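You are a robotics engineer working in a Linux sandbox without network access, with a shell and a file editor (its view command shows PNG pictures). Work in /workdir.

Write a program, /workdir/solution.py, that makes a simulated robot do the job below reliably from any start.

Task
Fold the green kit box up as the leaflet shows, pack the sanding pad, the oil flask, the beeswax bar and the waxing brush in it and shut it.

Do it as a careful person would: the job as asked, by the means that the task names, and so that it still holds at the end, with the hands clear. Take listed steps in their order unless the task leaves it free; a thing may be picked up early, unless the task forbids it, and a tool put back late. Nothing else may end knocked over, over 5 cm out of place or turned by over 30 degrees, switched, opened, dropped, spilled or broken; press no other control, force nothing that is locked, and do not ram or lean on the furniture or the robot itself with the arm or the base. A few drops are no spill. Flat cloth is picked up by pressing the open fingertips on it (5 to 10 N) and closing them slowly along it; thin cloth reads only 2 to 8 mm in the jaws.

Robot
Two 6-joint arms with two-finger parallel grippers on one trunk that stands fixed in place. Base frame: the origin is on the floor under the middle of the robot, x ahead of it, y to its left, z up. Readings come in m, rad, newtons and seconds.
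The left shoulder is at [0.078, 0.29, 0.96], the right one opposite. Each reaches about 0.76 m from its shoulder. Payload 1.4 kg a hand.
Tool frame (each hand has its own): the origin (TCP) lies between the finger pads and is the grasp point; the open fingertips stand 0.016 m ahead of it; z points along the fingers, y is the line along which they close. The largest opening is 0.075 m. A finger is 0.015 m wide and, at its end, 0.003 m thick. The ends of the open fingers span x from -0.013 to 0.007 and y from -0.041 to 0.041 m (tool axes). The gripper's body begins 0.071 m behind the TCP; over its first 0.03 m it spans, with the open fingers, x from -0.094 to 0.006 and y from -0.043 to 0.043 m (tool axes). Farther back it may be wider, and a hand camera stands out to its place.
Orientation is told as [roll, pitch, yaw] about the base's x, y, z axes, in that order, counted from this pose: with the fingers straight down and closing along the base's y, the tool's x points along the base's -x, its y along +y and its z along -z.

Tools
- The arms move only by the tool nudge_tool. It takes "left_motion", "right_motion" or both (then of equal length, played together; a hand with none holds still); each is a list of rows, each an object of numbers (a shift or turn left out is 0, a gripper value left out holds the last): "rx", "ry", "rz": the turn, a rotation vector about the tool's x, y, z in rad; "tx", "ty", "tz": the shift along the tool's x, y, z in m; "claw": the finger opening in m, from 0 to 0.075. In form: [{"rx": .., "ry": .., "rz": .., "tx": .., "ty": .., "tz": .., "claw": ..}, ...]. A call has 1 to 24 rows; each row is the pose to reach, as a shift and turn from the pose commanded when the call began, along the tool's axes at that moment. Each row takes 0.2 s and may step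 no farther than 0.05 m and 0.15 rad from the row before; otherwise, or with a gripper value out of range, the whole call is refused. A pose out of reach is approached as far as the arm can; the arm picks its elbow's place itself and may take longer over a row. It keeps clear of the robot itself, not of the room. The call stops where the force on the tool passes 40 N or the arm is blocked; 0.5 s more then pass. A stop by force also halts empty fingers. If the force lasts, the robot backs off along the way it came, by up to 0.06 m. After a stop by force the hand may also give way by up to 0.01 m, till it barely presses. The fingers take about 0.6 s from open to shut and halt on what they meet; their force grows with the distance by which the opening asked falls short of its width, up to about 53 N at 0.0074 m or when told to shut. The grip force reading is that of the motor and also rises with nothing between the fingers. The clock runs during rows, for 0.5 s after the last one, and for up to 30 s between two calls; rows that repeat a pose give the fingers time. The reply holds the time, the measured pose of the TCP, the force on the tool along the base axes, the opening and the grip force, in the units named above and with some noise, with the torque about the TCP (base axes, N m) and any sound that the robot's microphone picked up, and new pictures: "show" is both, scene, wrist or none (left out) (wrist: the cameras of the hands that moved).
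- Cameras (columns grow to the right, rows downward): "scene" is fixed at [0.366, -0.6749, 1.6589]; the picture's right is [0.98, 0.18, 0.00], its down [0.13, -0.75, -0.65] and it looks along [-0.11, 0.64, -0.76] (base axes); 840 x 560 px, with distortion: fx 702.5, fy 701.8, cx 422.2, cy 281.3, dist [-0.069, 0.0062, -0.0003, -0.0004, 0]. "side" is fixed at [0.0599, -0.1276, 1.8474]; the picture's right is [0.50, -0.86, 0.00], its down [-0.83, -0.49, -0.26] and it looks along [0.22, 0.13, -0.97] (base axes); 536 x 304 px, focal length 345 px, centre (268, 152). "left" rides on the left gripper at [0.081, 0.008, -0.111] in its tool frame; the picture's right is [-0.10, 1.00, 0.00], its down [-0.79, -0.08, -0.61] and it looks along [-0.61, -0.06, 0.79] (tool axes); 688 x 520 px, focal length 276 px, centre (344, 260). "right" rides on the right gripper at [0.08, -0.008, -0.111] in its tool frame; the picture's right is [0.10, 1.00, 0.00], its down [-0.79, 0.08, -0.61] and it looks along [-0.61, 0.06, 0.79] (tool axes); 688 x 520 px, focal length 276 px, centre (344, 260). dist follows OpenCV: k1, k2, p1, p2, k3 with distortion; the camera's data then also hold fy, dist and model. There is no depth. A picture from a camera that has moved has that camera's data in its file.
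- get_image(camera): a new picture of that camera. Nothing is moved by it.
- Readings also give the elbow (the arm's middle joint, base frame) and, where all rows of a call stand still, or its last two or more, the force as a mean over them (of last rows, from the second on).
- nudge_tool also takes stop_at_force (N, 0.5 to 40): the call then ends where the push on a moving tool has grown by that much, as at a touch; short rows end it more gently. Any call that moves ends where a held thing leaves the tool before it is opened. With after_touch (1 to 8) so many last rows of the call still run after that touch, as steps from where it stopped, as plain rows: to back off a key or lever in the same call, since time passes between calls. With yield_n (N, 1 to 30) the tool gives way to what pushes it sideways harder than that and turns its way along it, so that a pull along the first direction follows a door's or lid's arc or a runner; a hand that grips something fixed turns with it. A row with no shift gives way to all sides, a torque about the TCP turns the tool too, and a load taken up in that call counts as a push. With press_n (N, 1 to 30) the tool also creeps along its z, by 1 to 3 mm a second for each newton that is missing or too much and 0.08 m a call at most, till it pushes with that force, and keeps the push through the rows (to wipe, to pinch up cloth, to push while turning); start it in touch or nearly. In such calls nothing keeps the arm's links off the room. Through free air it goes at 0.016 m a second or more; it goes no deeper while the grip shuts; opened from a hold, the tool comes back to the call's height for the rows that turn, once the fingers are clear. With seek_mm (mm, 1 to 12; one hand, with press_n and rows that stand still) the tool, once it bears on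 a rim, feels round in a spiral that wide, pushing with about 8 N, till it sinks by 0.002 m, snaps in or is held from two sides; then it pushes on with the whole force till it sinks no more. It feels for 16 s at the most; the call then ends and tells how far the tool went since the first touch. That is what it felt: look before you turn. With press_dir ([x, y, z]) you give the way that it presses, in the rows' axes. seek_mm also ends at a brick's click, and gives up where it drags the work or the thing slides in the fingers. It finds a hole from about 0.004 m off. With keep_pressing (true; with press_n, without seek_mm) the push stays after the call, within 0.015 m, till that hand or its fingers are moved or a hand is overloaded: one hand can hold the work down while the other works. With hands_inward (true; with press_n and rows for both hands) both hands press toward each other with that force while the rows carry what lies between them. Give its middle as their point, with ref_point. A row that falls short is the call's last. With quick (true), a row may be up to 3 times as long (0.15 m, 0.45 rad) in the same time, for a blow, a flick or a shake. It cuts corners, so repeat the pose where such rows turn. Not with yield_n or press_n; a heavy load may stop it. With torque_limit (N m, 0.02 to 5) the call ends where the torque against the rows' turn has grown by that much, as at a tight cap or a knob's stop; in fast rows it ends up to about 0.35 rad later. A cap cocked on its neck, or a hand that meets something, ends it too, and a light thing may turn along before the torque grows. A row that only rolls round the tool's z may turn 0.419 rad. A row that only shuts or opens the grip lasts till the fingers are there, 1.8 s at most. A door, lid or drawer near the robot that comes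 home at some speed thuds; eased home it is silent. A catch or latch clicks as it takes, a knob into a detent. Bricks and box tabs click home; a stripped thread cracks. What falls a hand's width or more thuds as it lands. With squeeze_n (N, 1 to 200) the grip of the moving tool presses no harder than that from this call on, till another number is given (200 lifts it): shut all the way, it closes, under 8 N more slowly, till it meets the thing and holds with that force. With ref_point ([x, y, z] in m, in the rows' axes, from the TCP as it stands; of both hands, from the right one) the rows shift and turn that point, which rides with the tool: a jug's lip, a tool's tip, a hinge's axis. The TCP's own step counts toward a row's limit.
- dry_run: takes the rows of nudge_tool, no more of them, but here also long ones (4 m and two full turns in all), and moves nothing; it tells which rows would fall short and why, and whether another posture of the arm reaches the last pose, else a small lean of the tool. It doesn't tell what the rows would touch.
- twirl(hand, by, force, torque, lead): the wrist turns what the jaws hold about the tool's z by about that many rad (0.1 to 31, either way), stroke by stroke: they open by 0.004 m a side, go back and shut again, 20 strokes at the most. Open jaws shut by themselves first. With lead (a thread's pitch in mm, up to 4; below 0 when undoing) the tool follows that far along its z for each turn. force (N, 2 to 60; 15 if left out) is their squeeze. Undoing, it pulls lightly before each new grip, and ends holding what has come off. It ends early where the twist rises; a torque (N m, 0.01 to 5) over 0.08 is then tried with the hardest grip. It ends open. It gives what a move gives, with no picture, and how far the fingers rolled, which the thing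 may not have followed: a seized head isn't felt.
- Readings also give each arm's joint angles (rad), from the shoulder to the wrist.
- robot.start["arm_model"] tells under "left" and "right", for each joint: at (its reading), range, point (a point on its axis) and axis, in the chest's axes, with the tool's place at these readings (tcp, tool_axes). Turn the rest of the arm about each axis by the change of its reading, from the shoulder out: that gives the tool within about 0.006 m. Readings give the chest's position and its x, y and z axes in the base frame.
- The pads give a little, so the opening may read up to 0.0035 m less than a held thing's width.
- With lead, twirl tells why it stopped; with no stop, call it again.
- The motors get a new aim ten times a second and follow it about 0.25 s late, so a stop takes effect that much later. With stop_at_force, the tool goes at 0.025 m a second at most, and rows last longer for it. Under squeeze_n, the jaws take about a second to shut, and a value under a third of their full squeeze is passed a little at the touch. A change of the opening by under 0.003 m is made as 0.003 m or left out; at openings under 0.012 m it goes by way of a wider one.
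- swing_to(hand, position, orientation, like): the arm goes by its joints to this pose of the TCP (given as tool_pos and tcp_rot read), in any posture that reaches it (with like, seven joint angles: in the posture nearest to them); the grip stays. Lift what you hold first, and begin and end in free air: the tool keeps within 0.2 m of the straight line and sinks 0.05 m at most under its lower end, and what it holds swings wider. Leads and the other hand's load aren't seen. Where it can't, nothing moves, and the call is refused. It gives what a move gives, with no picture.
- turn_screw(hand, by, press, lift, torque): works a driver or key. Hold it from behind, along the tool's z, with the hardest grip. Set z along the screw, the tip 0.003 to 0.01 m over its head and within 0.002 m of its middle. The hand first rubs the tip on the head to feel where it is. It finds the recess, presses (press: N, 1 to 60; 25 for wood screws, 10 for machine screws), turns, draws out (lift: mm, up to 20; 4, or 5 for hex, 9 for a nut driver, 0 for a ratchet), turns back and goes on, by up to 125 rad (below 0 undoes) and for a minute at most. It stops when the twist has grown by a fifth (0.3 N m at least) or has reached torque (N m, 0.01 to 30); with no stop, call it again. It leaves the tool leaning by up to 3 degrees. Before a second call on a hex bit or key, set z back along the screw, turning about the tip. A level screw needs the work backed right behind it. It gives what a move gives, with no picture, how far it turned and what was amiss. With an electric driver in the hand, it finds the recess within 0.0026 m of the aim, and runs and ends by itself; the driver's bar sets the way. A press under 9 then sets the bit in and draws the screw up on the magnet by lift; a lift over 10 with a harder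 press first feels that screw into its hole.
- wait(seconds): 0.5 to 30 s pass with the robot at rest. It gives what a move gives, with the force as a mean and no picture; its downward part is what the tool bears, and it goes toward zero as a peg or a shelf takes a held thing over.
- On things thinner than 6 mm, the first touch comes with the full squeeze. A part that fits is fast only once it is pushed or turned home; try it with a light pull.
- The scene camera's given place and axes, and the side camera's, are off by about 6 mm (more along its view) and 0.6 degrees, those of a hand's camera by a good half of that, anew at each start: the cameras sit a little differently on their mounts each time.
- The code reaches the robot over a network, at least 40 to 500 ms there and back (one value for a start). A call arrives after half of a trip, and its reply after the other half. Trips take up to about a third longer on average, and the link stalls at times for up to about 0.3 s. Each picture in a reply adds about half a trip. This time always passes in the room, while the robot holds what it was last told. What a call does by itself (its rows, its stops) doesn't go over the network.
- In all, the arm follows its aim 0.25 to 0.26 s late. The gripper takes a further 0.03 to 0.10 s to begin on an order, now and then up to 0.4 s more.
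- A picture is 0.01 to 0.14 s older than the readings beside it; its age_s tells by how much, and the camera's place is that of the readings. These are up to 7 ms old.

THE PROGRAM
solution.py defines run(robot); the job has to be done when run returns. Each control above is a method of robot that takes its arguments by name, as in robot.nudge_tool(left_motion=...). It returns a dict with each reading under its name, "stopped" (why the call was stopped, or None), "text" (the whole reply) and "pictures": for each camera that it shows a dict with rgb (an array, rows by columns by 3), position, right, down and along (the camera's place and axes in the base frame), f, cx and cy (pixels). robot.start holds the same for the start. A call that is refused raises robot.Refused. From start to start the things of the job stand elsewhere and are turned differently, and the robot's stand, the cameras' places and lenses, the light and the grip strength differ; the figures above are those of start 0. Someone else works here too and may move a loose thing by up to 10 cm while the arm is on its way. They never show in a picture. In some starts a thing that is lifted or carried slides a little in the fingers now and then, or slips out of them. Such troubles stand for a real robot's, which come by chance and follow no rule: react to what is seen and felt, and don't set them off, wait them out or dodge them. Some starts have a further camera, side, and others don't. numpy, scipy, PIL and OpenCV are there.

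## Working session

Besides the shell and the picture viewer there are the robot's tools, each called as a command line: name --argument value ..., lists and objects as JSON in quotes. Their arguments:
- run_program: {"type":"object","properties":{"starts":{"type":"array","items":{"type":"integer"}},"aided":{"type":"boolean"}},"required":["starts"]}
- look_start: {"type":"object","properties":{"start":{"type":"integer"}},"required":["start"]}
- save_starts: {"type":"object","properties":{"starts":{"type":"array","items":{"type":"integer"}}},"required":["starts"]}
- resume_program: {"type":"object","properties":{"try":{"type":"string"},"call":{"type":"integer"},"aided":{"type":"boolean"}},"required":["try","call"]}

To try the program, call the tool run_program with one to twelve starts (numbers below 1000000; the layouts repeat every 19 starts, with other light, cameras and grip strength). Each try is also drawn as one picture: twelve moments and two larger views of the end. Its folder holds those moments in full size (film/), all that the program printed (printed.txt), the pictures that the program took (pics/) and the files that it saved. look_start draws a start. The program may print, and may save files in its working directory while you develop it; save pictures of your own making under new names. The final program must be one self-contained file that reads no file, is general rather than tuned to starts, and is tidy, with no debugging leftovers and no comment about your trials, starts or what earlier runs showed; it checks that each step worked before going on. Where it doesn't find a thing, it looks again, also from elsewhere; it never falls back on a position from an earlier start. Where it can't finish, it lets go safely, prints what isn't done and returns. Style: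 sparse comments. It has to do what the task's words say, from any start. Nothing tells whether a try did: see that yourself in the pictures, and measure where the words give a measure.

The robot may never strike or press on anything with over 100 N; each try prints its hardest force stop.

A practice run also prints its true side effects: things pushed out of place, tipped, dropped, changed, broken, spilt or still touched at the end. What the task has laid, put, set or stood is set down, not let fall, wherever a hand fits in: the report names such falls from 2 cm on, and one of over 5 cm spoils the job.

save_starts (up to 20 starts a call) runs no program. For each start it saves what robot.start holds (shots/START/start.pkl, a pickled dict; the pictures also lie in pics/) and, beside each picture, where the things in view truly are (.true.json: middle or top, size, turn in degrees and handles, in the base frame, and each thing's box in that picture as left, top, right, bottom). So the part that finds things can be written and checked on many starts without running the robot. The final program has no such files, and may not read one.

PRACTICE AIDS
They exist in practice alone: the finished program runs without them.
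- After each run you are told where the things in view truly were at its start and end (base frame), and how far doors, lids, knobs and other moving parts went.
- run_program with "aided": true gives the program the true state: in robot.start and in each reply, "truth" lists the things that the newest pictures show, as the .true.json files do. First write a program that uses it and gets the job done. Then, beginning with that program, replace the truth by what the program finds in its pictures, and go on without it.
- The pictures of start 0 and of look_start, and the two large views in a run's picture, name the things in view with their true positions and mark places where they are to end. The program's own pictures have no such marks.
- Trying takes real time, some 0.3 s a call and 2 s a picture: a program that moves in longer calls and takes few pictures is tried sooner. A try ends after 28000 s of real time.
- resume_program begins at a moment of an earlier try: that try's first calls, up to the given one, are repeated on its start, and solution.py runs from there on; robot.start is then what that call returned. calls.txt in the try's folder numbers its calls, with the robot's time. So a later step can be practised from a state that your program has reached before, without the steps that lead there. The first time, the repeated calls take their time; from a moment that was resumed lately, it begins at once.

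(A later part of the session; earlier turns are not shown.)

```bash
cd /workdir && grep -n "fold the front wall" runs/055_start116/log.txt | head; awk '/fold the front wall/{f=1} f{print; n++} n>48{exit}' runs/055_start116/log.txt | cut -c1-210
```

```text
191:l fold the front wall (((0.055), -15, 0, 0, 28, 22), None) cost -1.8 reach 0.0 {'box': -6}
267:l fold the front wall (((0.055), -15, 0, 0, 28, 22), ('base', (0, -0.03), -88, 38, 135)) cost 1.8 reach 0.0 {'box': -6}
299:l fold the front wall (((0.055), -15, 12, 0, 28, 22), ('base', (0, -0.03), -87, 38, 135)) cost 2.1 reach 0.0 {'box': -6}
329:l fold the front wall (((0.055), -15, 12, 0, 28, 22), ('base', (0, -0.03), -87, 38, 135)) cost 2.4 reach 0.0 {'box': -6}
360:l fold the front wall (((0.055), -5, 0, 0, 28, 22), ('base', (0, -0.03), -88, 38, 135)) cost 2.6 reach 0.0 {'box': -6}
388:TROUBLE could not fold the front wall
l fold the front wall (((0.055), -15, 0, 0, 28, 22), None) cost -1.8 reach 0.0 {'box': -6}
  264 look left 0.89 [-0.2 -0.6  0.2] pose [-10.4   2.6] 0.2 
   265 l  err [-8.9  1.5 -0.5] load [ 1.5 -0.9  0.2] w 0/-1 g 46 wt=5 iw=21 ls=81 lfe=84 rs=80 rfe=86 | 0.404 0.164 179
   266 l  err [-2.9  1.8  1.1] load [ 1.3 -0.9 -0.4] w 0/-1 g 46 wt=5 iw=21 ls=81 lfe=84 rs=80 rfe=86 | 0.404 0.164 179
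   267 l  err [-1.  -1.2  0.5] load [ 1.5 -0.5  0.4] w 0/-1 g 46 wt=5 iw=21 ls=81 lfe=84 rs=80 rfe=86 | 0.404 0.164 179
   268 l  err [ 0.5 -0.1  0.8] load [ 1.8 -0.7 -0.8] w 0/-1 g 46 wt=5 iw=21 ls=81 lfe=84 rs=80 rfe=86 | 0.404 0.164 179
   269 l  err [ 0.9 -0.4  7.1] load [ 1.8 -7.5 -5.1] w 0/0 g 46 wt=6 iw=27 ls=81 lfe=84 rs=80 rfe=86 | 0.404 0.164 179
   270 l fw:4 wt:11 err [ 0.7 -0.6 -0.8] load [ 1.6 -7.1 -3.1] w 0/0 g 46 wt=8 iw=30 ls=81 lfe=84 rs=80 rfe=86 | 0.404 0.164 179
   271 l fw:7 wt:14 iw:23 err [ 0.5 -3.7 -0.3] load [ 1.3 -6.3 -2.8] w 0/0 g 46 wt=12 iw=40 ls=81 lfe=84 rs=80 rfe=86 | 0.404 0.164 179
   272 l fw:10 wt:17 iw:26 err [ 1.  -4.2 -2.4] load [ 1.1 -5.3 -2.7] w 0/0 g 45 wt=15 iw=46 ls=81 lfe=84 rs=80 rfe=86 | 0.404 0.164 179
   273 l fw:9 wt:21 iw:32 err [ 1.  -2.6 -2. ] load [ 0.9 -4.6 -2.4] w 0/0 g 46 wt=16 iw=49 ls=81 lfe=84 rs=80 rfe=86 | 0.404 0.164 179
   274 l fw:8 wt:25 iw:37 err [ 1.3  2.5 -1.2] load [ 0.7 -4.1 -2.4] w 0/0 g 46 fw=2 wt=16 iw=50 ls=81 lfe=84 rs=80 rfe=86 | 0.404 0.164 179
   275 l fw:11 wt:27 iw:41 err [ 0.2  2.8 -0.6] load [ 0.6 -4.3 -2.5] w 0/0 g 46 fw=4 wt=18 iw=55 ls=81 lfe=84 rs=80 rfe=86 | 0.404 0.164 179
   276 l fw:21 wt:27 iw:40 err [ 0.5  1.1 -0.3] load [ 1.2 -4.  -3.7] w 0/0 g 46 fw=12 wt=18 iw=58 ls=81 lfe=84 rs=80 rfe=86 | 0.404 0.164 179
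   277 l fw:30 wt:26 iw:40 err [ 0.5 -3.5 -1.8] load [ 1.2 -4.4 -3. ] w 0/0 g 47 fw=21 wt=19 iw=65 ls=81 lfe=84 rs=80 rfe=86 | 0.404 0.164 179
   278 l fw:39 wt:26 iw:40 err [ 0.1  2.2 -3.4] load [ 1.  -4.2 -1.8] w 0/0 g 46 fw=26 wt=19 iw=64 ls=81 lfe=84 rs=80 rfe=86 | 0.404 0.164 179
   279 l fw:48 wt:26 iw:40 err [-0.2  2.1 -2.5] load [ 0.9 -3.7 -0.7] w 14/14 g 0 fw=37 wt=18 iw=64 ls=81 lfe=84 rs=80 rfe=86 | 0.404 0.164 179
   280 l fw:56 wt:26 iw:40 err [-0.1  2.2 -1.5] load [ 1.2 -3.2 -0.9] w 29/29 g 0 fw=46 wt=18 iw=62 ls=81 lfe=84 rs=80 rfe=86 | 0.404 0.164 179
   281 l fw:65 wt:26 iw:40 err [ 0.3  3.5 -0.6] load [ 1.3 -3.  -1.3] w 44/43 g 0 fw=54 wt=17 iw=62 ls=81 lfe=84 rs=80 rfe=86 | 0.404 0.164 179
   282 l fw:74 wt:26 iw:40 err [-0.1  1.6 -1.6] load [ 0.8 -1.9 -1.2] w 57/58 g 0 fw=62 wt=17 iw=65 ls=81 lfe=84 rs=80 rfe=86 | 0.404 0.164 179
   283 l fw:82 wt:26 iw:40 err [ 0.2  3.9 -1.8] load [ 1.  -1.7 -0.7] w 42/43 g 0 fw=70 wt=17 iw=65 ls=80 lfe=85 rs=80 rfe=86 | 0.404 0.164 179
   284 l fw:86 wt:27 iw:44 err [-0.2  2.8  1.5] load [ 1.3 -2.3 -3.1] w 46/47 g 1 fw=78 wt=16 iw=62 ls=80 lfe=87 rs=80 rfe=87 | 0.404 0.164 179
   285 l fw:86 wt:28 iw:52 err [-0.3  0.1  0.3] load [ 1.4 -1.5 -2.5] w 50/50 g 1 fw=81 wt=17 iw=67 ls=80 lfe=88 rs=80 rfe=88 | 0.404 0.164 179
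   286 l fw:87 wt:29 iw:59 err [-0.4 -2.  -1.1] load [ 0.9  0.3 -0.4] w 53/53 g 0 fw=84 wt=18 iw=73 ls=80 lfe=88 rs=80 rfe=88 | 0.404 0.164 179
   287 l fw:87 wt:30 iw:67 err [-0.8 -0.3 -2.8] load [ 0.9  0.7 -0.1] w 53/53 g 1 fw=84 wt=18 iw=82 ls=80 lfe=88 rs=80 rfe=88 | 0.404 0.164 179
   288 l fw:87 wt:32 iw:73 err [-0.2  0.3  1.4] load [ 0.7  0.4 -2.4] w 49/49 g 2 fw=85 wt=16 iw=85 ls=80 lfe=89 rs=80 rfe=90 | 0.404 0.164 179
   289 l fw:87 wt:35 iw:78 err [-0.1 -0.8  3.6] load [ 0.8  0.1 -3.7] w 46/45 g 4 fw=89 wt=14 iw=90 ls=81 lfe=92 rs=81 rfe=94 | 0.404 0.164 179
   290 l fw:88 wt:38 iw:84 err [-0.3 -1.4  0.1] load [ 0.9  0.2 -3.5] w 42/42 g 0 fw=91 wt=16 iw=100 ls=82 lfe=92 rs=82 rfe=92 | 0.404 0.164 179
   291 l fw:88 wt:41 iw:89 err [-1.2 -0.5 -0.5] load [ 1.  -0.1 -3.5] w 37/38 g 8 fw=89 wt=18 iw=109 ls=83 lfe=90 rs=83 rfe=90 | 0.404 0.164 179
  STOPPED stopped in row 1 (left hand): the held thing left the tool; the commanded pose is now the measured one
  STOP call 292 left rows 1 q [ -8.7  29.  115.3  35.3   8.7  -6.3] last [ -9.4  30.7 116.   32.4   6.7  -7. ]
   294 l fw:88 wt:44 iw:94 err [-1.5  0.3 -2.8] load [ 0.   1.5 -5.4] w 35/34 g 1 fw=90 wt=19 iw=118 ls=85 lfe=90 rs=85 rfe=90 | 0.404 0.163 179
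   295 l fw:88 wt:53 iw:94 err [-1.7 -0.8 -0.9] load [ 0.1  1.3 -5. ] w 30/30 g 9 fw=90 wt=23 iw=120 ls=85 lfe=90 rs=85 rfe=90 | 0.404 0.163 179
  STOPPED stopped in row 1 (left hand): the held thing left the tool; the commanded pose is now the measured one
  STOP call 296 left rows 1 q [-12.   30.6 114.4  35.6   1.2  -9.6] last [-12.1  32.4 114.3  34.5  -0.2  -9.5]
  STOPPED stopped in row 4 (right hand): the arm was blocked; the commanded pose is now the measured one
  STOP call 297 right rows 4 q [ 39.2  52.3 104.  -19.6 -24.5  67.3] last [ 39.3  58.4 106.6  -7.5 -16.5  64.4]
  STOPPED stopped in row 4 (right hand): the arm was blocked; the commanded pose is now the measured one
  STOP call 298 right rows 4 q [ 39.4  52.2 103.9 -19.4 -24.6  67.4] last [ 39.5  58.3 106.5  -7.7 -16.7  64.5]
   300 l fw:89 wt:62 iw:93 err [-1.7 -3.  -1.6] load [-0.   1.1 -4.1] w 27/26 g 1 fw=90 wt=26 iw=126 ls=87 lfe=90 rs=87 rfe=90 | 0.404 0.160 179
   301 l fw:89 wt:71 iw:92 err [-1.6 -4.1 -0.3] load [ 0.3  2.1 -2.3] w 23/23 g 7 fw=90 wt=32 iw=126 ls=87 lfe=90 rs=87 rfe=90 | 0.404 0.161 179
  STOPPED stopped in row 1 (left hand): the held thing left the tool; the commanded pose is now the measured one
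  STOP call 302 left rows 1 q [-14.5  32.4 113.1  36.4  -4.  -12.2] last [-14.4  33.6 113.1  35.6  -7.2 -11.9]
  STOPPED stopped in row 4 (right hand): the arm was blocked; the commanded pose is now the measured one
  STOP call 303 right rows 4 q [ 39.3  52.3 103.8 -19.5 -24.7  67.5] last [ 39.5  58.4 106.6  -7.5 -16.5  64.4]
  STOPPED stopped in row 4 (right hand): the arm was blocked; the commanded pose is now the measured one
  STOP call 304 right rows 4 q [ 39.4  52.3 104.  -19.6 -24.8  67.4] last [ 39.3  58.3 106.5  -7.7 -16.7  64.5]
   306 l fw:90 wt:81 iw:91 err [-1.5 -6.4 -0.4] load [ 0.3  1.4 -3.1] w 20/19 g 2 fw=90 wt=42 iw=123 ls=87 lfe=90 rs=87 rfe=90 | 0.404 0.160 179
  STOPPED stopped in row 1 (left hand): the held thing left the tool; the commanded pose is now the measured one
```

```bash
cd /workdir && sed -n 240,266p runs/055_start116/log.txt | cut -c1-200; echo ------; awk '/fold the front wall/{f=1} f{print; n++} n>34{exit}' runs/055_start117/log.txt | cut -c1-200 | sed 's/ls=.*|/|/'
```

```text
  STOP call 307 left rows 1 q [-14.1  32.3 114.3  34.5  -3.3 -12.1] last [-13.3  33.4 114.7  34.3  -6.6 -11. ]
   309 l fw:90 wt:81 iw:91 err [-2.2 -6.4 -2.6] load [ 0.3  1.5 -1.5] w 20/19 g 2 fw=90 wt=43 iw=123 ls=87 lfe=90 rs=87 rfe=90 | 0.404 0.160 179
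  STOPPED stopped in row 1 (left hand): the held thing left the tool; the commanded pose is now the measured one
  STOP call 310 left rows 1 q [-15.4  33.1 113.5  35.5  -6.5 -13. ] last [-15.2  34.2 112.7  36.1  -9.5 -13. ]
  STOPPED stopped in row 4 (right hand): the arm was blocked; the commanded pose is now the measured one
  STOP call 311 right rows 4 q [ 39.5  52.4 104.  -20.1 -25.3  67.3] last [ 39.2  58.4 106.6  -7.5 -16.5  64.4]
  STOPPED stopped in row 2 (left hand): the held thing left the tool; the commanded pose is now the measured one
  STOP call 313 left rows 2 q [-15.3  33.2 113.4  35.6  -6.3 -13. ] last [-14.5  34.4 113.2  35.2  -8.5 -12.4]
  STOPPED stopped in row 4 (right hand): the arm was blocked; the commanded pose is now the measured one
  STOP call 314 right rows 4 q [ 39.5  52.5 103.8 -19.1 -25.5  67.4] last [ 39.1  58.4 106.6  -7.5 -16.5  64.4]
  STOPPED stopped in row 4 (right hand): the arm was blocked; the commanded pose is now the measured one
  STOP call 315 right rows 4 q [ 39.6  52.4 104.  -19.5 -25.6  67.5] last [ 39.   58.3 106.5  -7.7 -16.7  64.5]
  STOPPED stopped in row 2 (left hand): the held thing left the tool; the commanded pose is now the measured one
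  STOP call 317 left rows 2 q [-15.3  33.1 113.5  35.5  -6.  -12.9] last [-14.5  34.4 113.7  34.9  -8.5 -12.4]
  STOPPED stopped in row 4 (right hand): the arm was blocked; the commanded pose is now the measured one
  STOP call 318 right rows 4 q [ 39.6  52.4 104.3 -20.4 -25.8  67.6] last [ 38.9  58.4 106.6  -7.5 -16.5  64.4]
  STOPPED stopped in row 4 (right hand): the arm was blocked; the commanded pose is now the measured one
  STOP call 319 right rows 4 q [ 39.6  52.4 104.2 -20.  -26.1  67.5] last [ 38.9  58.3 106.5  -7.7 -16.7  64.5]
  STOPPED stopped in row 2 (left hand): the held thing left the tool; the commanded pose is now the measured one
  STOP call 321 left rows 2 q [-15.2  33.2 113.3  35.6  -5.7 -12.9] last [-14.5  34.4 113.4  35.3  -8.5 -12.6]
SETBACK stopped in row 2 (left hand): the held thing left the tool; the commanded pose is now the measured one
  SWING left None
  SWING right None
=> 337 fw=52 wt=28 iw=75 ls=81 lfe=84 rs=81 rfe=86 | 0.403 0.158 179 || m 8 v3 pose [-9.9  3.1] 0.3 wt:8/28 iw:99/75 
  340 look right 0.75 [ 1.1 -1.1 -0.3] pose [-11.2   4.6] 0.3 wt:6/28 iw:97/75
   341 r  err [-0.9 -0.4 -0.6] load [0.4 0.2 0.7] w 0/-1 g 46 fw=52 wt=28 iw=75 ls=81 lfe=84 rs=81 rfe=86 | 0.403 0.158 179
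   holder right tip err [-2.4 -2.8 -5.3] load [  0.1  -0.7 -14. ] F [ 1.   0.9 17.6]
------
l fold the front wall (((0.055), -15, 0, 0, 28, 22), None) cost -1.8 reach 0.0 {'box': -6}
  266 look left 0.99 [ 1.1 -1.2  0.5] pose [-9.2 -4.2] 0.5 iw:14/10
   267 l  err [-3.3  0.5 -1.3] load [-0.  -0.1  0.9] w 0/-1 g 35 wt=11 iw=10 | 0.425 0.103 -179
   268 l  err [-3.2  0.9 -1.6] load [0.2 0.1 1.3] w 0/-1 g 36 wt=11 iw=10 | 0.425 0.103 -179
   269 l  err [-0.5 -1.9 -1.1] load [0.2 0.6 2.3] w 0/-1 g 36 wt=11 iw=10 | 0.425 0.103 -179
   270 l  err [ 2.8 -1.5  1.1] load [0.2 0.6 1.5] w 0/-1 g 35 wt=11 iw=10 | 0.425 0.103 -179
   271 l  err [3.8 0.7 5.8] load [-0.3 -6.3 -1.8] w 0/0 g 36 wt=13 iw=12 | 0.425 0.103 -179
   272 l fw:3 wt:10 iw:17 err [ 2.3 -2.4  2.1] load [ 0.1 -5.9 -2.4] w 0/0 g 35 wt=17 iw=16 | 0.425 0.103 -179
   273 l fw:6 wt:13 iw:20 err [ 2.4 -4.   1.3] load [-0.3 -5.  -1.2] w 0/0 g 36 wt=23 iw=21 | 0.425 0.103 -179
   274 l fw:9 wt:15 iw:23 err [ 2.1 -4.4 -0.5] load [-0.5 -4.  -2.4] w 0/0 g 35 wt=27 iw=25 | 0.425 0.103 -179
   275 l fw:9 wt:19 iw:29 err [ 2.3 -1.2 -0.5] load [-0.7 -3.8 -2.3] w 0/0 g 35 fw=3 wt=28 iw=26 | 0.425 0.103 -179
   276 l fw:9 wt:23 iw:34 err [ 2.1  3.9 -0.3] load [-1.  -3.5 -2.2] w 0/0 g 35 fw=4 wt=29 iw=27 | 0.425 0.103 -179
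   277 l fw:8 wt:26 iw:40 err [2.1 4.7 1.9] load [-1.  -4.  -4.2] w 0/0 g 36 fw=4 wt=32 iw=30 | 0.425 0.103 -179
   278 l fw:8 wt:26 iw:40 err [ 2.4  2.6 -0.1] load [-1.1 -4.5 -4.3] w 0/0 g 35 fw=2 wt=36 iw=31 | 0.425 0.103 -179
   279 l fw:17 wt:27 iw:40 err [ 2.1 -1.9 -1.5] load [-1.4 -3.7 -3.5] w 0/0 g 36 fw=5 wt=45 iw=34 | 0.425 0.103 -179
   280 l fw:26 wt:26 iw:40 err [ 1.4 -1.4 -3.2] load [-1.9 -2.8 -0.5] w 0/0 g 36 fw=12 wt=48 iw=34 | 0.425 0.103 -179
   281 l fw:35 wt:26 iw:40 err [-2.  -3.7 -4.7] load [-1.4 -3.1  0.5] w 0/0 g 36 fw=18 wt=57 iw=34 | 0.425 0.103 -179
   282 l fw:44 wt:26 iw:40 err [-6.3  1.7 -2.8] load [-1.2 -2.6  1. ] w 8/9 g 0 fw=23 wt=58 iw=31 | 0.425 0.103 -179
   283 l fw:53 wt:26 iw:40 err [-6.   6.2 -4.2] load [-1.3 -2.4  2.3] w 23/23 g 0 fw=28 wt=60 iw=31 | 0.425 0.103 -179
   284 l fw:62 wt:26 iw:40 err [-6.3  4.9 -2.6] load [-0.3 -2.1  0.4] w 38/38 g 0 fw=39 wt=60 iw=29 | 0.425 0.103 -179
   285 l fw:62 wt:26 iw:40 err [-5.4  3.  -2.3] load [ 0.2 -2.3  0.7] w 38/38 g 0 fw=40 wt=60 iw=29 | 0.425 0.103 -179
   286 l fw:71 wt:26 iw:40 err [-0.  -0.   1.2] load [ 0.1 -1.7  0. ] w 52/53 g 0 fw=53 wt=57 iw=27 | 0.425 0.103 -179
   287 l fw:80 wt:26 iw:40 err [ 0.2  3.  -2.5] load [-0.  -1.   0.5] w 42/42 g 0 fw=58 wt=62 iw=29 | 0.425 0.103 -179
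   288 l fw:86 wt:27 iw:42 err [ 0.6  6.1 -0.6] load [-0.2 -2.5 -2.7] w 45/46 g 0 fw=62 wt=64 iw=26 | 0.425 0.103 -179
   289 l fw:86 wt:27 iw:42 err [0.3 2.7 0.8] load [ 0.2 -3.2 -3.3] w 45/46 g 0 fw=65 wt=64 iw=23 | 0.425 0.103 -179
   290 l fw:86 wt:28 iw:49 err [0.2 4.2 6.1] load [ 1.  -5.3 -8. ] w 49/49 g 0 fw=64 wt=66 iw=22 | 0.425 0.103 -179
   291 l fw:86 wt:28 iw:49 err [0.3 0.  7.3] load [  1.6  -6.1 -10.3] w 49/49 g 0 fw=68 wt=69 iw=21 | 0.425 0.103 -179
   292 l fw:87 wt:29 iw:57 err [ 0.3 -0.  12.6] load [  2.7  -6.7 -14.5] w 52/52 g 0 fw=69 wt=75 iw=18 | 0.425 0.103 -179
   293 l fw:87 wt:29 iw:65 err [ 0.2  3.  17.1] load [  3.5  -7.5 -19.4] w 52/53 g 0 fw=68 wt=77 iw=15 | 0.425 0.103 -179
SETBACK the left hand did not go where it was told
  SWING left None
  SWING right None
=> 306 fw=16 wt=52 iw=16 | m 11 v1 pose [-9.2 -5.8] 0.2 fw:19/16 wt:26/52 iw:39/16 
  309 look right 0.53 [-0.3 -0.6  0. ] pose [-9.2 -5.8] 0.2 fw:19/16 wt:26/52 iw:39/16
  311 look scene side 0.97 pose [-8.3 -5.6] 0.4 fw:19/16 wt:26/52 iw:39/16
```

```bash
cd /workdir && awk '/shut the lid/{f=1} f{print; n++} n>62{exit}' runs/055_start130/log.txt | cut -c1-250 | sed 's/ls=.*rfe=[0-9]*//; s/fw=[0-9]* wt=[0-9]* iw=[0-9]*//'
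```

```text
r shut the lid (0, 50, 0, 180, 23) cost 0.0 reach 0.0 {'arm': -60}
l tuck (0, 45, 0, 0) cost 0.1
l hold ('wall top', (0.018, 0), np.float64(69.02376928233764), 40, 0) cost 0.6
  820 look left 0.94 [ 1.4 -0.7  0.5] pose [-13.8  -1.4] 0.3 wt:85/89 iw:95/90
   821 l  err [-6.   1.4 -4.1] load [0.7 0.2 1.8] w 0/-1 g 42  bw=14 fl=52  rbe=84 | 0.386 0.169 174
  824 look right 0.75 [1.6 0.7 0.4] pose [-15.  -1.] 0.0 wt:85/89 iw:95/90
   825 r  err [-2.3 -1.  -1.3] load [-0.9  0.3 -2.7] w 0/-1 g 38  bw=15 fl=52  rbe=84 | 0.386 0.169 174
   826 r bw:21 err [-0.  -1.5  2.2] load [-0.3  2.1 -3.4] w 0/0 g 38  bw=23 fl=51  rbe=84 | 0.386 0.169 174
   827 r bw:29 li:4 err [ 0.2 -1.5  3.7] load [-0.6  1.9 -3.5] w 0/0 g 38  bw=31 li=2 fl=51  rbe=84 | 0.386 0.169 174
   828 r bw:37 li:5 err [ 0.  -2.1  3.2] load [-0.8  1.5 -3.3] w 0/0 g 39  bw=38 li=3 fl=51  rbe=84 | 0.386 0.169 174
   829 r bw:44 li:6 err [-0.1 -2.4  5.2] load [-0.4  2.1 -3.3] w 0/0 g 38  bw=46 li=4 fl=51  rbe=84 | 0.386 0.169 174
   830 r bw:52 li:7 err [-0.3 -2.4  4.9] load [-0.7  1.1 -2.8] w 0/0 g 39  bw=54 li=5 fl=51  rbe=84 | 0.386 0.169 174
   831 r bw:60 li:8 err [-0.2 -2.9  4.8] load [-0.2  2.  -3.3] w 14/14 g 0  bw=62 li=6 fl=51  rbe=84 | 0.386 0.169 174
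   832 r bw:68 li:9 err [-0.3 -1.7  8. ] load [-0.3  1.8 -3.9] w 30/30 g 0  bw=70 li=7 fl=51  rbe=84 | 0.386 0.169 174
   833 r bw:75 li:11 err [-0.9 -2.6  8.8] load [-0.5  1.7 -3.8] w 45/45 g 0  bw=77 li=7 fl=51  rbe=84 | 0.386 0.169 174
   834 r bw:83 li:12 err [-1.4 -0.5 10.2] load [-0.5  1.7 -3.9] w 61/61 g 0  bw=85 li=7 fl=51  rbe=89 | 0.386 0.169 174
   835 r bw:88 li:16 err [-2.3  0.1  7.9] load [-0.4  1.7 -3.6] w 70/70 g 0  bw=90 li=10 fl=51  rbe=90 | 0.386 0.169 174
   836 r bw:88 li:25 err [-1.9 -1.2  6.4] load [-0.2  2.9 -4.1] w 70/70 g 0  bw=90 li=16 fl=51  rbe=90 | 0.386 0.169 174
   837 r bw:88 li:33 err [-3.4 -1.2  2.9] load [-0.3  3.  -4.5] w 70/70 g 0  bw=90 li=26 fl=51  rbe=90 | 0.386 0.169 174
   838 r bw:88 li:42 err [-3.2  0.6  1.7] load [-0.5  1.7 -5.4] w 70/70 g 0  bw=90 li=37 fl=51  rbe=90 | 0.386 0.169 174
   839 r bw:88 li:51 err [-3.5  0.2 -1. ] load [-0.4  0.8 -6.4] w 70/70 g 0  bw=90 li=47 fl=51  rbe=90 | 0.386 0.169 174
   840 r bw:88 li:60 err [-3.1 -1.5 -3.4] load [-0.5 -0.1 -6.5] w 70/70 g 1  bw=90 li=57 fl=51  rbe=90 | 0.386 0.169 174
   841 r bw:88 li:60 err [-3.2 -1.7 -3. ] load [-0.2  0.4 -6.4] w 70/70 g 1  bw=90 li=57 fl=51  rbe=90 | 0.386 0.169 174
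  846 look scene left 0.97 [0.1 2.2 0.2] pose [-15.   -2.4] -0.2 wt:85/89 iw:95/90 lbe:85/90 rbe:84/90
   847 r bw:88 fl:49 err [-1.2 -4.   0.5] load [-0.5  0.9 -5.8] w 70/70 g 0  bw=90 li=53 fl=51  rbe=90 | 0.386 0.169 174
  849 look scene left 0.83 [-0.6  0.1  0.7] pose [-14.7  -2.7] -0.3 wt:85/89 iw:95/90 li:60/53 fl:47/51 lbe:85/90 rbe:84/90
   850 l fl:49 err [-3.6  2.6 -4.9] load [1.3 0.3 2. ] w 0/0 g 42  bw=90 li=51 fl=56  rbe=90 | 0.386 0.169 174
   851 l fl:49 err [-3.3  2.2 -2.4] load [2.  0.  2.9] w 0/0 g 42  bw=90 li=51 fl=63  rbe=90 | 0.386 0.169 174
   852 r fl:49 err [ 0.8 -5.2  4.1] load [-0.4  2.2 -5.7] w 70/70 g 0  bw=90 li=48 fl=52  rbe=90 | 0.387 0.171 174
   852 l fl:62 err [-1.9 -4.  -2.9] load [1.3 1.3 3.6] w 0/0 g 42  bw=90 li=48 fl=52  rbe=90 | 0.387 0.171 174
   853 r fl:49 err [-2.6  0.8  7.2] load [-0.1  2.  -4.6] w 70/70 g 0  bw=89 li=44 fl=52  rbe=90 | 0.387 0.179 174
   853 l fl:75 err [-3.1 -6.3 -2.8] load [1.6 1.  2.6] w 0/0 g 42  bw=89 li=44 fl=52  rbe=90 | 0.387 0.179 174
   854 r fl:49 err [-3.1  4.8  6.8] load [-0.3  1.5 -4.3] w 70/70 g 0  bw=88 li=43 fl=52  rbe=90 | 0.387 0.184 174
   854 l fl:88 err [ -3.6 -10.2  -2.7] load [1.2 1.1 2.5] w 0/0 g 41  bw=88 li=43 fl=52  rbe=90 | 0.387 0.184 174
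   855 r fl:49 err [-3.4  5.4  5.6] load [-0.4  2.5 -6.3] w 70/70 g 0  bw=89 li=44 fl=58  rbe=90 | 0.387 0.184 174
   855 l fl:100 err [-3.1 -6.6 -3.7] load [ 0.9 -1.7  1.5] w 0/0 g 42  bw=89 li=44 fl=58  rbe=90 | 0.387 0.184 174
   856 r li:58 fl:49 err [-3.6  5.   5.1] load [-0.6  2.9 -9.9] w 70/70 g 1  bw=90 li=40 fl=68  rbe=90 | 0.387 0.184 174
   856 l fl:113 err [-2.6 -5.  -3.7] load [ 0.4 -3.   2.3] w 0/0 g 41  bw=90 li=40 fl=68  rbe=90 | 0.387 0.184 174
  858 look scene left 0.71 [ -0.1 -15.4   0.7] pose [-14.2  -3.1] -0.6 wt:85/89 iw:95/90 li:60/39 fl:113/69 lbe:85/90 rbe:84/90
   859 r fl:49 rw:89 err [-2.1  2.7  6.3] load [-0.5  2.5 -7.4] w 70/70 g 0  bw=89 li=41 fl=52  rbe=90 | 0.387 0.184 174
   859 l  err [ -6.7 -15.8   2.2] load [1.5 0.2 4.2] w 0/0 g 41  bw=89 li=41 fl=52  rbe=90 | 0.387 0.184 174
   860 r fl:49 rw:89 err [-3.1  2.   4.2] load [-0.2  3.  -6.8] w 70/70 g 1  bw=89 li=44 fl=52  rbe=90 | 0.387 0.184 174
   860 l li:64 err [ -4.8 -16.1   4.3] load [ 1.1 -0.4  2.7] w 0/0 g 42  bw=89 li=44 fl=52  rbe=90 | 0.387 0.184 174
   861 r li:64 fl:49 rw:89 err [-3.4  2.6  4.4] load [-0.4  2.5 -7.1] w 70/70 g 1  bw=90 li=46 fl=51  rbe=90 | 0.387 0.184 174
   861 l li:67 err [ -4.  -13.4   4.7] load [ 0.4 -1.5  2. ] w 0/0 g 41  bw=90 li=46 fl=51  rbe=90 | 0.387 0.184 174
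   862 r li:67 fl:49 rw:89 err [-3.5  2.2  5.5] load [-0.4  2.9 -7.7] w 70/70 g 0  bw=90 li=48 fl=54  rbe=90 | 0.387 0.184 174
   862 l li:70 err [ -4.8 -11.    3.5] load [ 0.6 -2.2  1.5] w 0/0 g 42  bw=90 li=48 fl=54  rbe=90 | 0.387 0.184 174
   863 r li:70 fl:49 rw:89 err [-3.7  1.1  6. ] load [-0.4  3.8 -9.5] w 70/70 g 1  bw=90 li=49 fl=58  rbe=90 | 0.387 0.184 174
   863 l li:73 err [ -5.  -10.5   3.3] load [ 0.7 -2.5  1.5] w 0/0 g 42  bw=90 li=49 fl=58  rbe=90 | 0.387 0.184 174
   864 r li:73 fl:49 rw:89 err [-3.7  0.3  7.2] load [ -0.3   4.7 -11.5] w 70/70 g 0  bw=90 li=52 fl=58  rbe=90 | 0.387 0.184 174
   864 l li:76 err [-4.1 -8.1  3.8] load [ 0.4 -3.5  0.8] w 0/0 g 41  bw=90 li=52 fl=58  rbe=90 | 0.387 0.184 174
   865 r li:76 fl:49 rw:89 err [-3.7 -0.9  8.4] load [  0.1   5.7 -12.7] w 69/70 g 0  bw=90 li=53 fl=62  rbe=90 | 0.387 0.185 174
   865 l li:79 err [-3.8 -8.   4.3] load [-0.1 -3.5  1.2] w 0/0 g 42  bw=90 li=53 fl=62  rbe=90 | 0.387 0.185 174
   866 r li:79 fl:49 rw:89 err [-3.7 -1.4 10. ] load [ -0.2   4.9 -12.6] w 69/70 g 0  bw=90 li=55 fl=66  rbe=90 | 0.387 0.185 174
   866 l li:82 err [-3.6 -7.2  3.6] load [-0.2 -3.7  1.3] w 0/0 g 41  bw=90 li=55 fl=66  rbe=90 | 0.387 0.185 174
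   868 r li:94 fl:49 rw:89 err [-0.3 -1.5  5.7] load [ -0.8  -1.6 -12.7] w 70/70 g 2  bw=90 li=80 fl=-7  rbe=90 | 0.388 0.187 173
  SWING left None
  SWING right None
=> 884  bw=49 li=41 fl=12  rbe=86 | 0.388 0.188 174 || m 0 v0 pose [-13.7  -1.6] 0.0 wt:85/89 iw:95/90 bw:67/49 li:15/41 fl:55/12 BADEST
r shut the lid (0, 50, -15, 180, 23) cost 0.4 reach 0.0 {}
l tuck (0, 35, 0, 90) cost 0.3
l hold ('wall top', (0.018, 0), np.float64(69.04083763397573), 40, 0) cost 0.8
  887 look left 0.92 [0.1 0.1 1. ] pose [-14.1  -1.4] -0.4 wt:85/89 iw:95/90 bw:66/49 li:15/41 fl:55/12
```

```bash
cd /workdir && for r in 046 047 048 049 050 051 052 053 054 055; do n=$(ls -d runs/${r}_* 2>/dev/null | wc -l); c=$(cat runs/${r}_*/calls.txt 2>/dev/null | wc -l); t1=$(stat -c %Y runs/${r}_*/calls.txt | sort | tail -1); t0=$(stat -c %Y runs/${r}_*/calls.txt | sort | head -1); echo $r n=$n calls=$c first=$(date -d @$t0 +%T) last=$(date -d @$t1 +%T) $(for d in runs/${r}_*; do awk '/fold the front wall/{n++} END{printf "%d ", n}' $d/log.txt; done); done; cat src/dev.py | sed -n 1,133p | cut -c1-170 | grep -n "def \|JOB" ; cat src/p1.py src/p2.py src/p3.py mk.sh; ls runs/055_start116; grep -n "def decide" -A32 src/eye.py; grep -n "def match_outline" -A30 src/eye.py; grep -n "def aligned" -A22 src/eye.py; grep -n "def expect" -A16 src/eye.py
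```

```text
046 n=12 calls=10399 first=00:00:00 last=00:00:00 1 1 1 1 1 1 1 2 1 1 4 1
047 n=1 calls=1161 first=00:00:00 last=00:00:00 0
048 n=1 calls=990 first=00:00:00 last=00:00:00 0
049 n=1 calls=960 first=00:00:00 last=00:00:00 0
050 n=1 calls=906 first=00:00:00 last=00:00:00 0
051 n=12 calls=11363 first=00:00:00 last=00:00:00 1 1 1 1 1 1 5 2 1 1 2 1
052 n=12 calls=10816 first=00:00:00 last=00:00:00 1 1 1 1 1 1 1 1 1 1 6 1
053 n=1 calls=353 first=00:00:00 last=00:00:00 1
054 n=12 calls=10824 first=00:00:00 last=00:00:00 2 1 1 2 1 1 3 1 2 2 1 1
055 n=12 calls=9770 first=00:00:00 last=00:00:00 1 6 6 1 1 5 1 1 2 1 1 1
5:def say(*a): print(*a, file=LOG, flush=True) if LOG else print(*a)
6:def short(n): return ''.join(w[0] for w in n.split()) if ' ' in n else n[:2]
9:    def __init__(self, robot, g): self.robot, self.g, self.start, self.Refused = robot, g, robot.start, robot.Refused; self.cmd = {h: g.arms[h].cmd for h in HANDS}
10:    def get_image(self, **k): r = self.robot.get_image(**k); self.g.seen(r); return r
11:    def wait(self, **k): r = self.robot.wait(**k); self.g.seen(r); return r
12:    def swing_to(self, **k):
15:    def nudge_tool(self, **k):
25:def dump(g):
30:def restore(g, data):
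41:    def __init__(self, robot, state=None):
47:    def mark(self, name):
51:    def seen(self, r):
62:    def true_pose(self):
65:    def peek(self):
68:    def status(self):
72:    def belief(self):
75:    def trace(self, h, s):
80:    def held_state(self):
83:    def planned(self, hand, what, option, cost, steps_of):
89:    def pictures(self, *cams):
93:    def look(self, *cams):
98:    def errors(self):
102:    def checked(self, choices, margin, views):
107:    def spotted(self, found, hand):
115:    def true_slip(self, name, F):
118:    def travel(self, h, T, claw=None):
121:    def snap(self, *cams): self.pictures(*cams)
122:def run(robot):


STAGES=list(zip('cal peeled sides frontears tray square2 backears back folded packed shut'.split(),[lambda g: g.blind or get_ready(g)]+[f for _,f in JOB[1:]]))
def stages(g,first,last):
    names=[n for n,_ in STAGES]
    for n,f in STAGES[names.index(first):names.index(last)+1]:
        attempt(g,f); g.mark(n)
def play(g): stages(g,'cal','shut')
SHUT_TRIES = 2
def play(g):
    g.verbose = True
    stages(g,'shut','shut')
    g.robot.wait(seconds=10); say('END', g.status())
def play(g):
    stages(g,'tray','tray')
#!/bin/bash
cd /workdir; for f in kin arm box geo eye items rig survey fold place $(ls src | grep -E '^(pack|shut|job)\.py' | sed 's/.py//' | awk '{a[$0]=1} END{split("pack shut job",o); for(i=1;i<4;i++) if(a[o[i]]) print o[i]}') dev "$@"; do cat src/$f.py; done > solution.py; python3 -m py_compile solution.py
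calls.txt
ck_cal_41.txt
ck_frontears_262.txt
ck_peeled_71.txt
ck_rolled_366.txt
ck_rolled_406.txt
ck_rolled_447.txt
ck_rolled_490.txt
ck_sides_228.txt
film
film.png
log.pkl
log.txt
pics
printed.txt
record.pkl
solution.py
311:    def decide(self, pictures, guesses):
312-        """Takes up the guess at some folds that the pictures bear out best, and tells by how much it beats any that is unlike it."""
313-        box = self.box
314-        angles = np.array([list(guess.values()) for guess in guesses])
315-        scores = np.array([sum(support(picture, box.folded(guess)) for picture in pictures) for guess in guesses])
316-        best = np.argmax(scores - np.minimum(2, np.abs(angles - [box.angles[name] for name in guesses[0]]).sum(1) / 15))
317-        self.expect(guesses[best], 2.5)
318-        return scores[best] - scores[np.abs((angles - angles[best]).sum(1)) > 10].max()
319-
320-    def match_outline(self, pictures, guesses):
321-        """Takes up the guess at some folds, and the pose near by, with which the box covers the green in the pictures best."""
322-        angles, start = self.box.angles, self.x[self.BOX:self.BOX + 3].copy()
323-
324-        def score(pose, guess):
325-            box = Box(frame(expm(EZ * pose[2]), (*pose[:2], TABLE)), {**angles, **guess})
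326-            return sum(coverage(picture, box) for picture in pictures) - 0.2 * np.linalg.norm((pose - start)[:2]) ** 2
327-
328-        def settled(guess, pose, scales):
329-            best = score(pose, guess)
330-            for scale in scales:
331-                for step in np.vstack([np.eye(3), -np.eye(3)]) * [0.001, 0.001, 0.007] * scale:
332-                    while (trial := score(pose + step, guess)) > best:
333-                        best, pose = trial, pose + step
334-            return best, guess, pose
335-
336-        ranked = sorted(guesses, key=lambda guess: -score(start, guess))
337-        _, guess, pose = max((settled(guess, start, (20, 8)) for guess in ranked[:4] + guesses[::-5]), key=lambda trial: trial[0])
338-        ranked = sorted(guesses, key=lambda guess: -score(pose, guess))
339-        _, guess, pose = max((settled(guess, pose, (4, 4, 1.5)) for guess in ranked[:4]), key=lambda trial: trial[0])
340-        self.x[self.BOX:self.BOX + 3] = pose
341-        self.expect(guess, 4)
342-        self.loosen(0.004)
343-
320:    def match_outline(self, pictures, guesses):
321-        """Takes up the guess at some folds, and the pose near by, with which the box covers the green in the pictures best."""
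322-        angles, start = self.box.angles, self.x[self.BOX:self.BOX + 3].copy()
323-
324-        def score(pose, guess):
325-            box = Box(frame(expm(EZ * pose[2]), (*pose[:2], TABLE)), {**angles, **guess})
326-            return sum(coverage(picture, box) for picture in pictures) - 0.2 * np.linalg.norm((pose - start)[:2]) ** 2
327-
328-        def settled(guess, pose, scales):
329-            best = score(pose, guess)
330-            for scale in scales:
331-                for step in np.vstack([np.eye(3), -np.eye(3)]) * [0.001, 0.001, 0.007] * scale:
332-                    while (trial := score(pose + step, guess)) > best:
333-                        best, pose = trial, pose + step
334-            return best, guess, pose
335-
336-        ranked = sorted(guesses, key=lambda guess: -score(start, guess))
337-        _, guess, pose = max((settled(guess, start, (20, 8)) for guess in ranked[:4] + guesses[::-5]), key=lambda trial: trial[0])
338-        ranked = sorted(guesses, key=lambda guess: -score(pose, guess))
339-        _, guess, pose = max((settled(guess, pose, (4, 4, 1.5)) for guess in ranked[:4]), key=lambda trial: trial[0])
340-        self.x[self.BOX:self.BOX + 3] = pose
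341-        self.expect(guess, 4)
342-        self.loosen(0.004)
343-
344-    def locate(self, pictures):
345-        """Searches the whole table for the box, folded as it is thought to be."""
346-        cell, pad = 0.005, 70
347-        xs, ys = np.arange(-pad, 110 + pad) * cell + 0.15, np.arange(-pad, 170 + pad) * cell - 0.3
348-        box = self.box.moved(np.eye(4))
349-        pts = np.vstack([apply(box.frames[name], [(x, y, 0) for x in np.arange(p.low[0] + 0.004, p.high[0], 0.02) for y in np.arange(p.low[1] + 0.004, p.high[1], 0.02)
350-                                                 if within(p.outline, (x, y))]) for name, p in PANELS.items()])
306:    def aligned(self, pictures, names):
307-        """The pictures in which the box is found by the panels that these folds don't move."""
308-        still = [name for name in NAMES if not set(names) & set(lineage(name))]
309-        return [picture for picture in pictures if self.fit(picture, still, commit=False) > 0.6]
310-
311-    def decide(self, pictures, guesses):
312-        """Takes up the guess at some folds that the pictures bear out best, and tells by how much it beats any that is unlike it."""
313-        box = self.box
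314-        angles = np.array([list(guess.values()) for guess in guesses])
315-        scores = np.array([sum(support(picture, box.folded(guess)) for picture in pictures) for guess in guesses])
316-        best = np.argmax(scores - np.minimum(2, np.abs(angles - [box.angles[name] for name in guesses[0]]).sum(1) / 15))
317-        self.expect(guesses[best], 2.5)
318-        return scores[best] - scores[np.abs((angles - angles[best]).sum(1)) > 10].max()
319-
320-    def match_outline(self, pictures, guesses):
321-        """Takes up the guess at some folds, and the pose near by, with which the box covers the green in the pictures best."""
322-        angles, start = self.box.angles, self.x[self.BOX:self.BOX + 3].copy()
323-
324-        def score(pose, guess):
325-            box = Box(frame(expm(EZ * pose[2]), (*pose[:2], TABLE)), {**angles, **guess})
326-            return sum(coverage(picture, box) for picture in pictures) - 0.2 * np.linalg.norm((pose - start)[:2]) ** 2
327-
328-        def settled(guess, pose, scales):
213:    def expect(self, angles, doubt=3.0):
214-        for name, angle in angles.items():
215-            i = self.BOX + 2 + NAMES.index(name)
216-            self.x[i], self.cov[i], self.cov[:, i] = angle, 0, 0
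217-            self.cov[i, i] = doubt ** 2
218-
219-    def doubt(self, names, by):
220-        i = [self.BOX + 2 + NAMES.index(name) for name in names]
221-        self.cov[i, i] += by ** 2
222-
223-    def loosen(self, shift):
224-        """Allows for the box having shifted by about so much, and its loose panels having stirred."""
225-        angles = self.box.angles
226-        self.doubt([name for name in NAMES if name not in LOCKED and any(angles[link] > 5 for link in lineage(name))], min(3, 400 * shift))
227-        self.cov[self.BOX:self.BOX + 3, self.BOX:self.BOX + 3] += np.diag([1, 1, 50]) * shift ** 2
228-
229-    def drift(self, hand):
```

```bash
cd /workdir && for d in runs/05[2-5]_*; do awk -v d=$(basename $d) '/shut the lid/{s=1;k=0} s&&/look scene/{last=$0; if(t){split($0,a,/[][]/); m=match($0,/li:[0-9]+\/[0-9]+/); li=m?substr($0,RSTART,RLENGTH):""; m=match($0,/fl:[0-9]+\/-?[0-9]+/); fl=m?substr($0,RSTART,RLENGTH):""; out=out" | "$5" ["a[2]"] "li" "fl; t=0}} s&&/fl:113 err/{t=1} s&&/SETBACK/{out=out" SB"} s&&/^=>/{m=match($0,/li=[0-9]+/); out=out" => "substr($0,RSTART,RLENGTH)} END{if(s)print d,out}' $d/log.txt | cut -c1-200; done; tail -12 runs/055_start129/log.txt | cut -c1-220
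```

```text
052_start76  => li=95
052_start77  => li=52 SB => li=53 => li=53 => li=95
052_start79  => li=50 => li=95
052_start81  => li=95
052_start83  => li=50 SB => li=50 => li=95
052_start86  => li=95
052_start88  => li=50 => li=95
052_start90  => li=95
052_start92  => li=94
052_start94  => li=52 => li=76 SB => li=76 => li=76 SB SB => li=76 SB => li=76 SB => li=76 SB => li=76 => li=76
054_start101  | 0.86 [ 0.3  1.9 -0.2] li:60/67  => li=94
054_start103  | 0.96 [ 0.3  0.1 -0.2] li:57/67  => li=95
054_start104  | 0.37 [-0.3 -0.7  0. ]  fl:113/120 => li=95
054_start106  | 0.68 [ 0.4 -0.2  0.3] li:58/66  => li=95
054_start108  | 0.57 [ 0.2 -0.8 -0.4] li:59/66  => li=92
054_start97  | 0.56 [-0.  -0.1  0.2] li:60/67 fl:113/108 => li=95
054_start99  | 0.45 [-0.4  0.1  0. ] li:59/66 fl:113/106 => li=95
055_start115  | 0.40 [-0.2 -0.8 -0.1] li:61/70 fl:113/107 => li=95
055_start119  | 0.70 [-0.6  0.6 -0.6] li:57/67 fl:113/108 => li=95
055_start121  | 0.84 [0.8 2.4 0.3] li:60/68  => li=92
055_start126  | 0.78 [ 0.2 -0.5 -0.2] li:58/68 fl:113/102 => li=95
055_start128  | 0.77 [-0.2  2.  -0.1] li:59/69 fl:113/106 => li=94
055_start129  | 0.57 [-0.  -0.4  0.9] li:59/64 fl:113/117 => li=90
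055_start130  | 0.71 [ -0.1 -15.4   0.7] li:60/39 fl:113/69 => li=41 | 0.81 [-0.  -4.9  0.1]  fl:111/9 => li=49 | 0.91 [-2.1 -2.5  0.6]  fl:113/-17 => li=52 | 0.97 [-0.1  0.1  0.5]  fl:113/3 => li=53 
055_start131  | 0.68 [-0.5  4.8  0.7] li:59/64  => li=93
055_start132  | 0.48 [-0.1 -0.2  0.9] li:60/67 fl:113/117 => li=94
   929 l li:76 err [-2.9 -5.8  3.9] load [-0.3 -3.   0.7] w 0/0 g 42 fw=90 wt=84 iw=95 bw=86 li=76 fl=121 ls=89 lw=87 lfe=90 lbe=89 rs=89 rw=92 rfe=90 rbe=89 | 0.413 0.135 -179
   930 r li:77 fl:53 err [ 2.7  1.8 -0.1] load [ 0.4  3.6 -1. ] w 70/70 g 0 fw=90 wt=84 iw=95 bw=86 li=79 fl=121 ls=89 lw=88 lfe=90 lbe=89 rs=89 rw=92 rfe=90 rbe=89 | 0.413 0.135 -179
   930 l li:79 err [-2.7 -6.2  3.5] load [-0.6 -2.6  1.4] w 0/0 g 42 fw=90 wt=84 iw=95 bw=86 li=79 fl=121 ls=89 lw=88 lfe=90 lbe=89 rs=89 rw=92 rfe=90 rbe=89 | 0.413 0.135 -179
   931 r li:80 fl:53 err [2.6 2.5 0.2] load [ 0.   3.1 -0.1] w 70/70 g 1 fw=90 wt=84 iw=95 bw=87 li=81 fl=123 ls=89 lw=88 lfe=90 lbe=89 rs=89 rw=92 rfe=90 rbe=89 | 0.413 0.135 -179
   931 l li:82 err [-2.9 -6.2  4.7] load [-0.4 -2.8  1.1] w 0/0 g 42 fw=90 wt=84 iw=95 bw=87 li=81 fl=123 ls=89 lw=88 lfe=90 lbe=89 rs=89 rw=92 rfe=90 rbe=89 | 0.413 0.135 -179
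   933 r li:94 fl:53 err [ 3.6 -1.3 -0.4] load [ -0.9  -1.1 -10.3] w 70/70 g 2 fw=90 wt=84 iw=95 bw=89 li=90 fl=90 ls=89 lw=88 lfe=90 lbe=92 rs=89 rw=92 rfe=90 rbe=92 | 0.413 0.133 -179
  SWING left None
  SWING right None
=> 949 fw=90 wt=84 iw=95 bw=87 li=90 fl=90 ls=89 lw=88 lfe=90 lbe=89 rs=89 rw=88 rfe=90 rbe=89 | 0.413 0.133 -179 || m 0 v0 pose [-1.7 -1.8] 0.6 li:94/90 fl:86/90 lw:83/88 rw:93/88 
MARK shut 949 t 1708.8 fw=90 wt=84 iw=95 bw=87 li=90 fl=90 ls=89 lw=88 lfe=90 lbe=89 rs=89 rw=88 rfe=90 rbe=89 | 0.413 0.133 -179
ITEMS ('pad', array([-42.,  23.,  12.])) ('flask', array([-52., -31.,  12.])) ('bar', array([ 39., -29.,  12.])) ('brush', array([34., 21., 12.]))
END 949 1708.8 fw=90 wt=84 iw=95 bw=87 li=90 fl=90 ls=89 lw=88 lfe=90 lbe=89 rs=89 rw=88 rfe=90 rbe=89 | 0.413 0.133 -179
```

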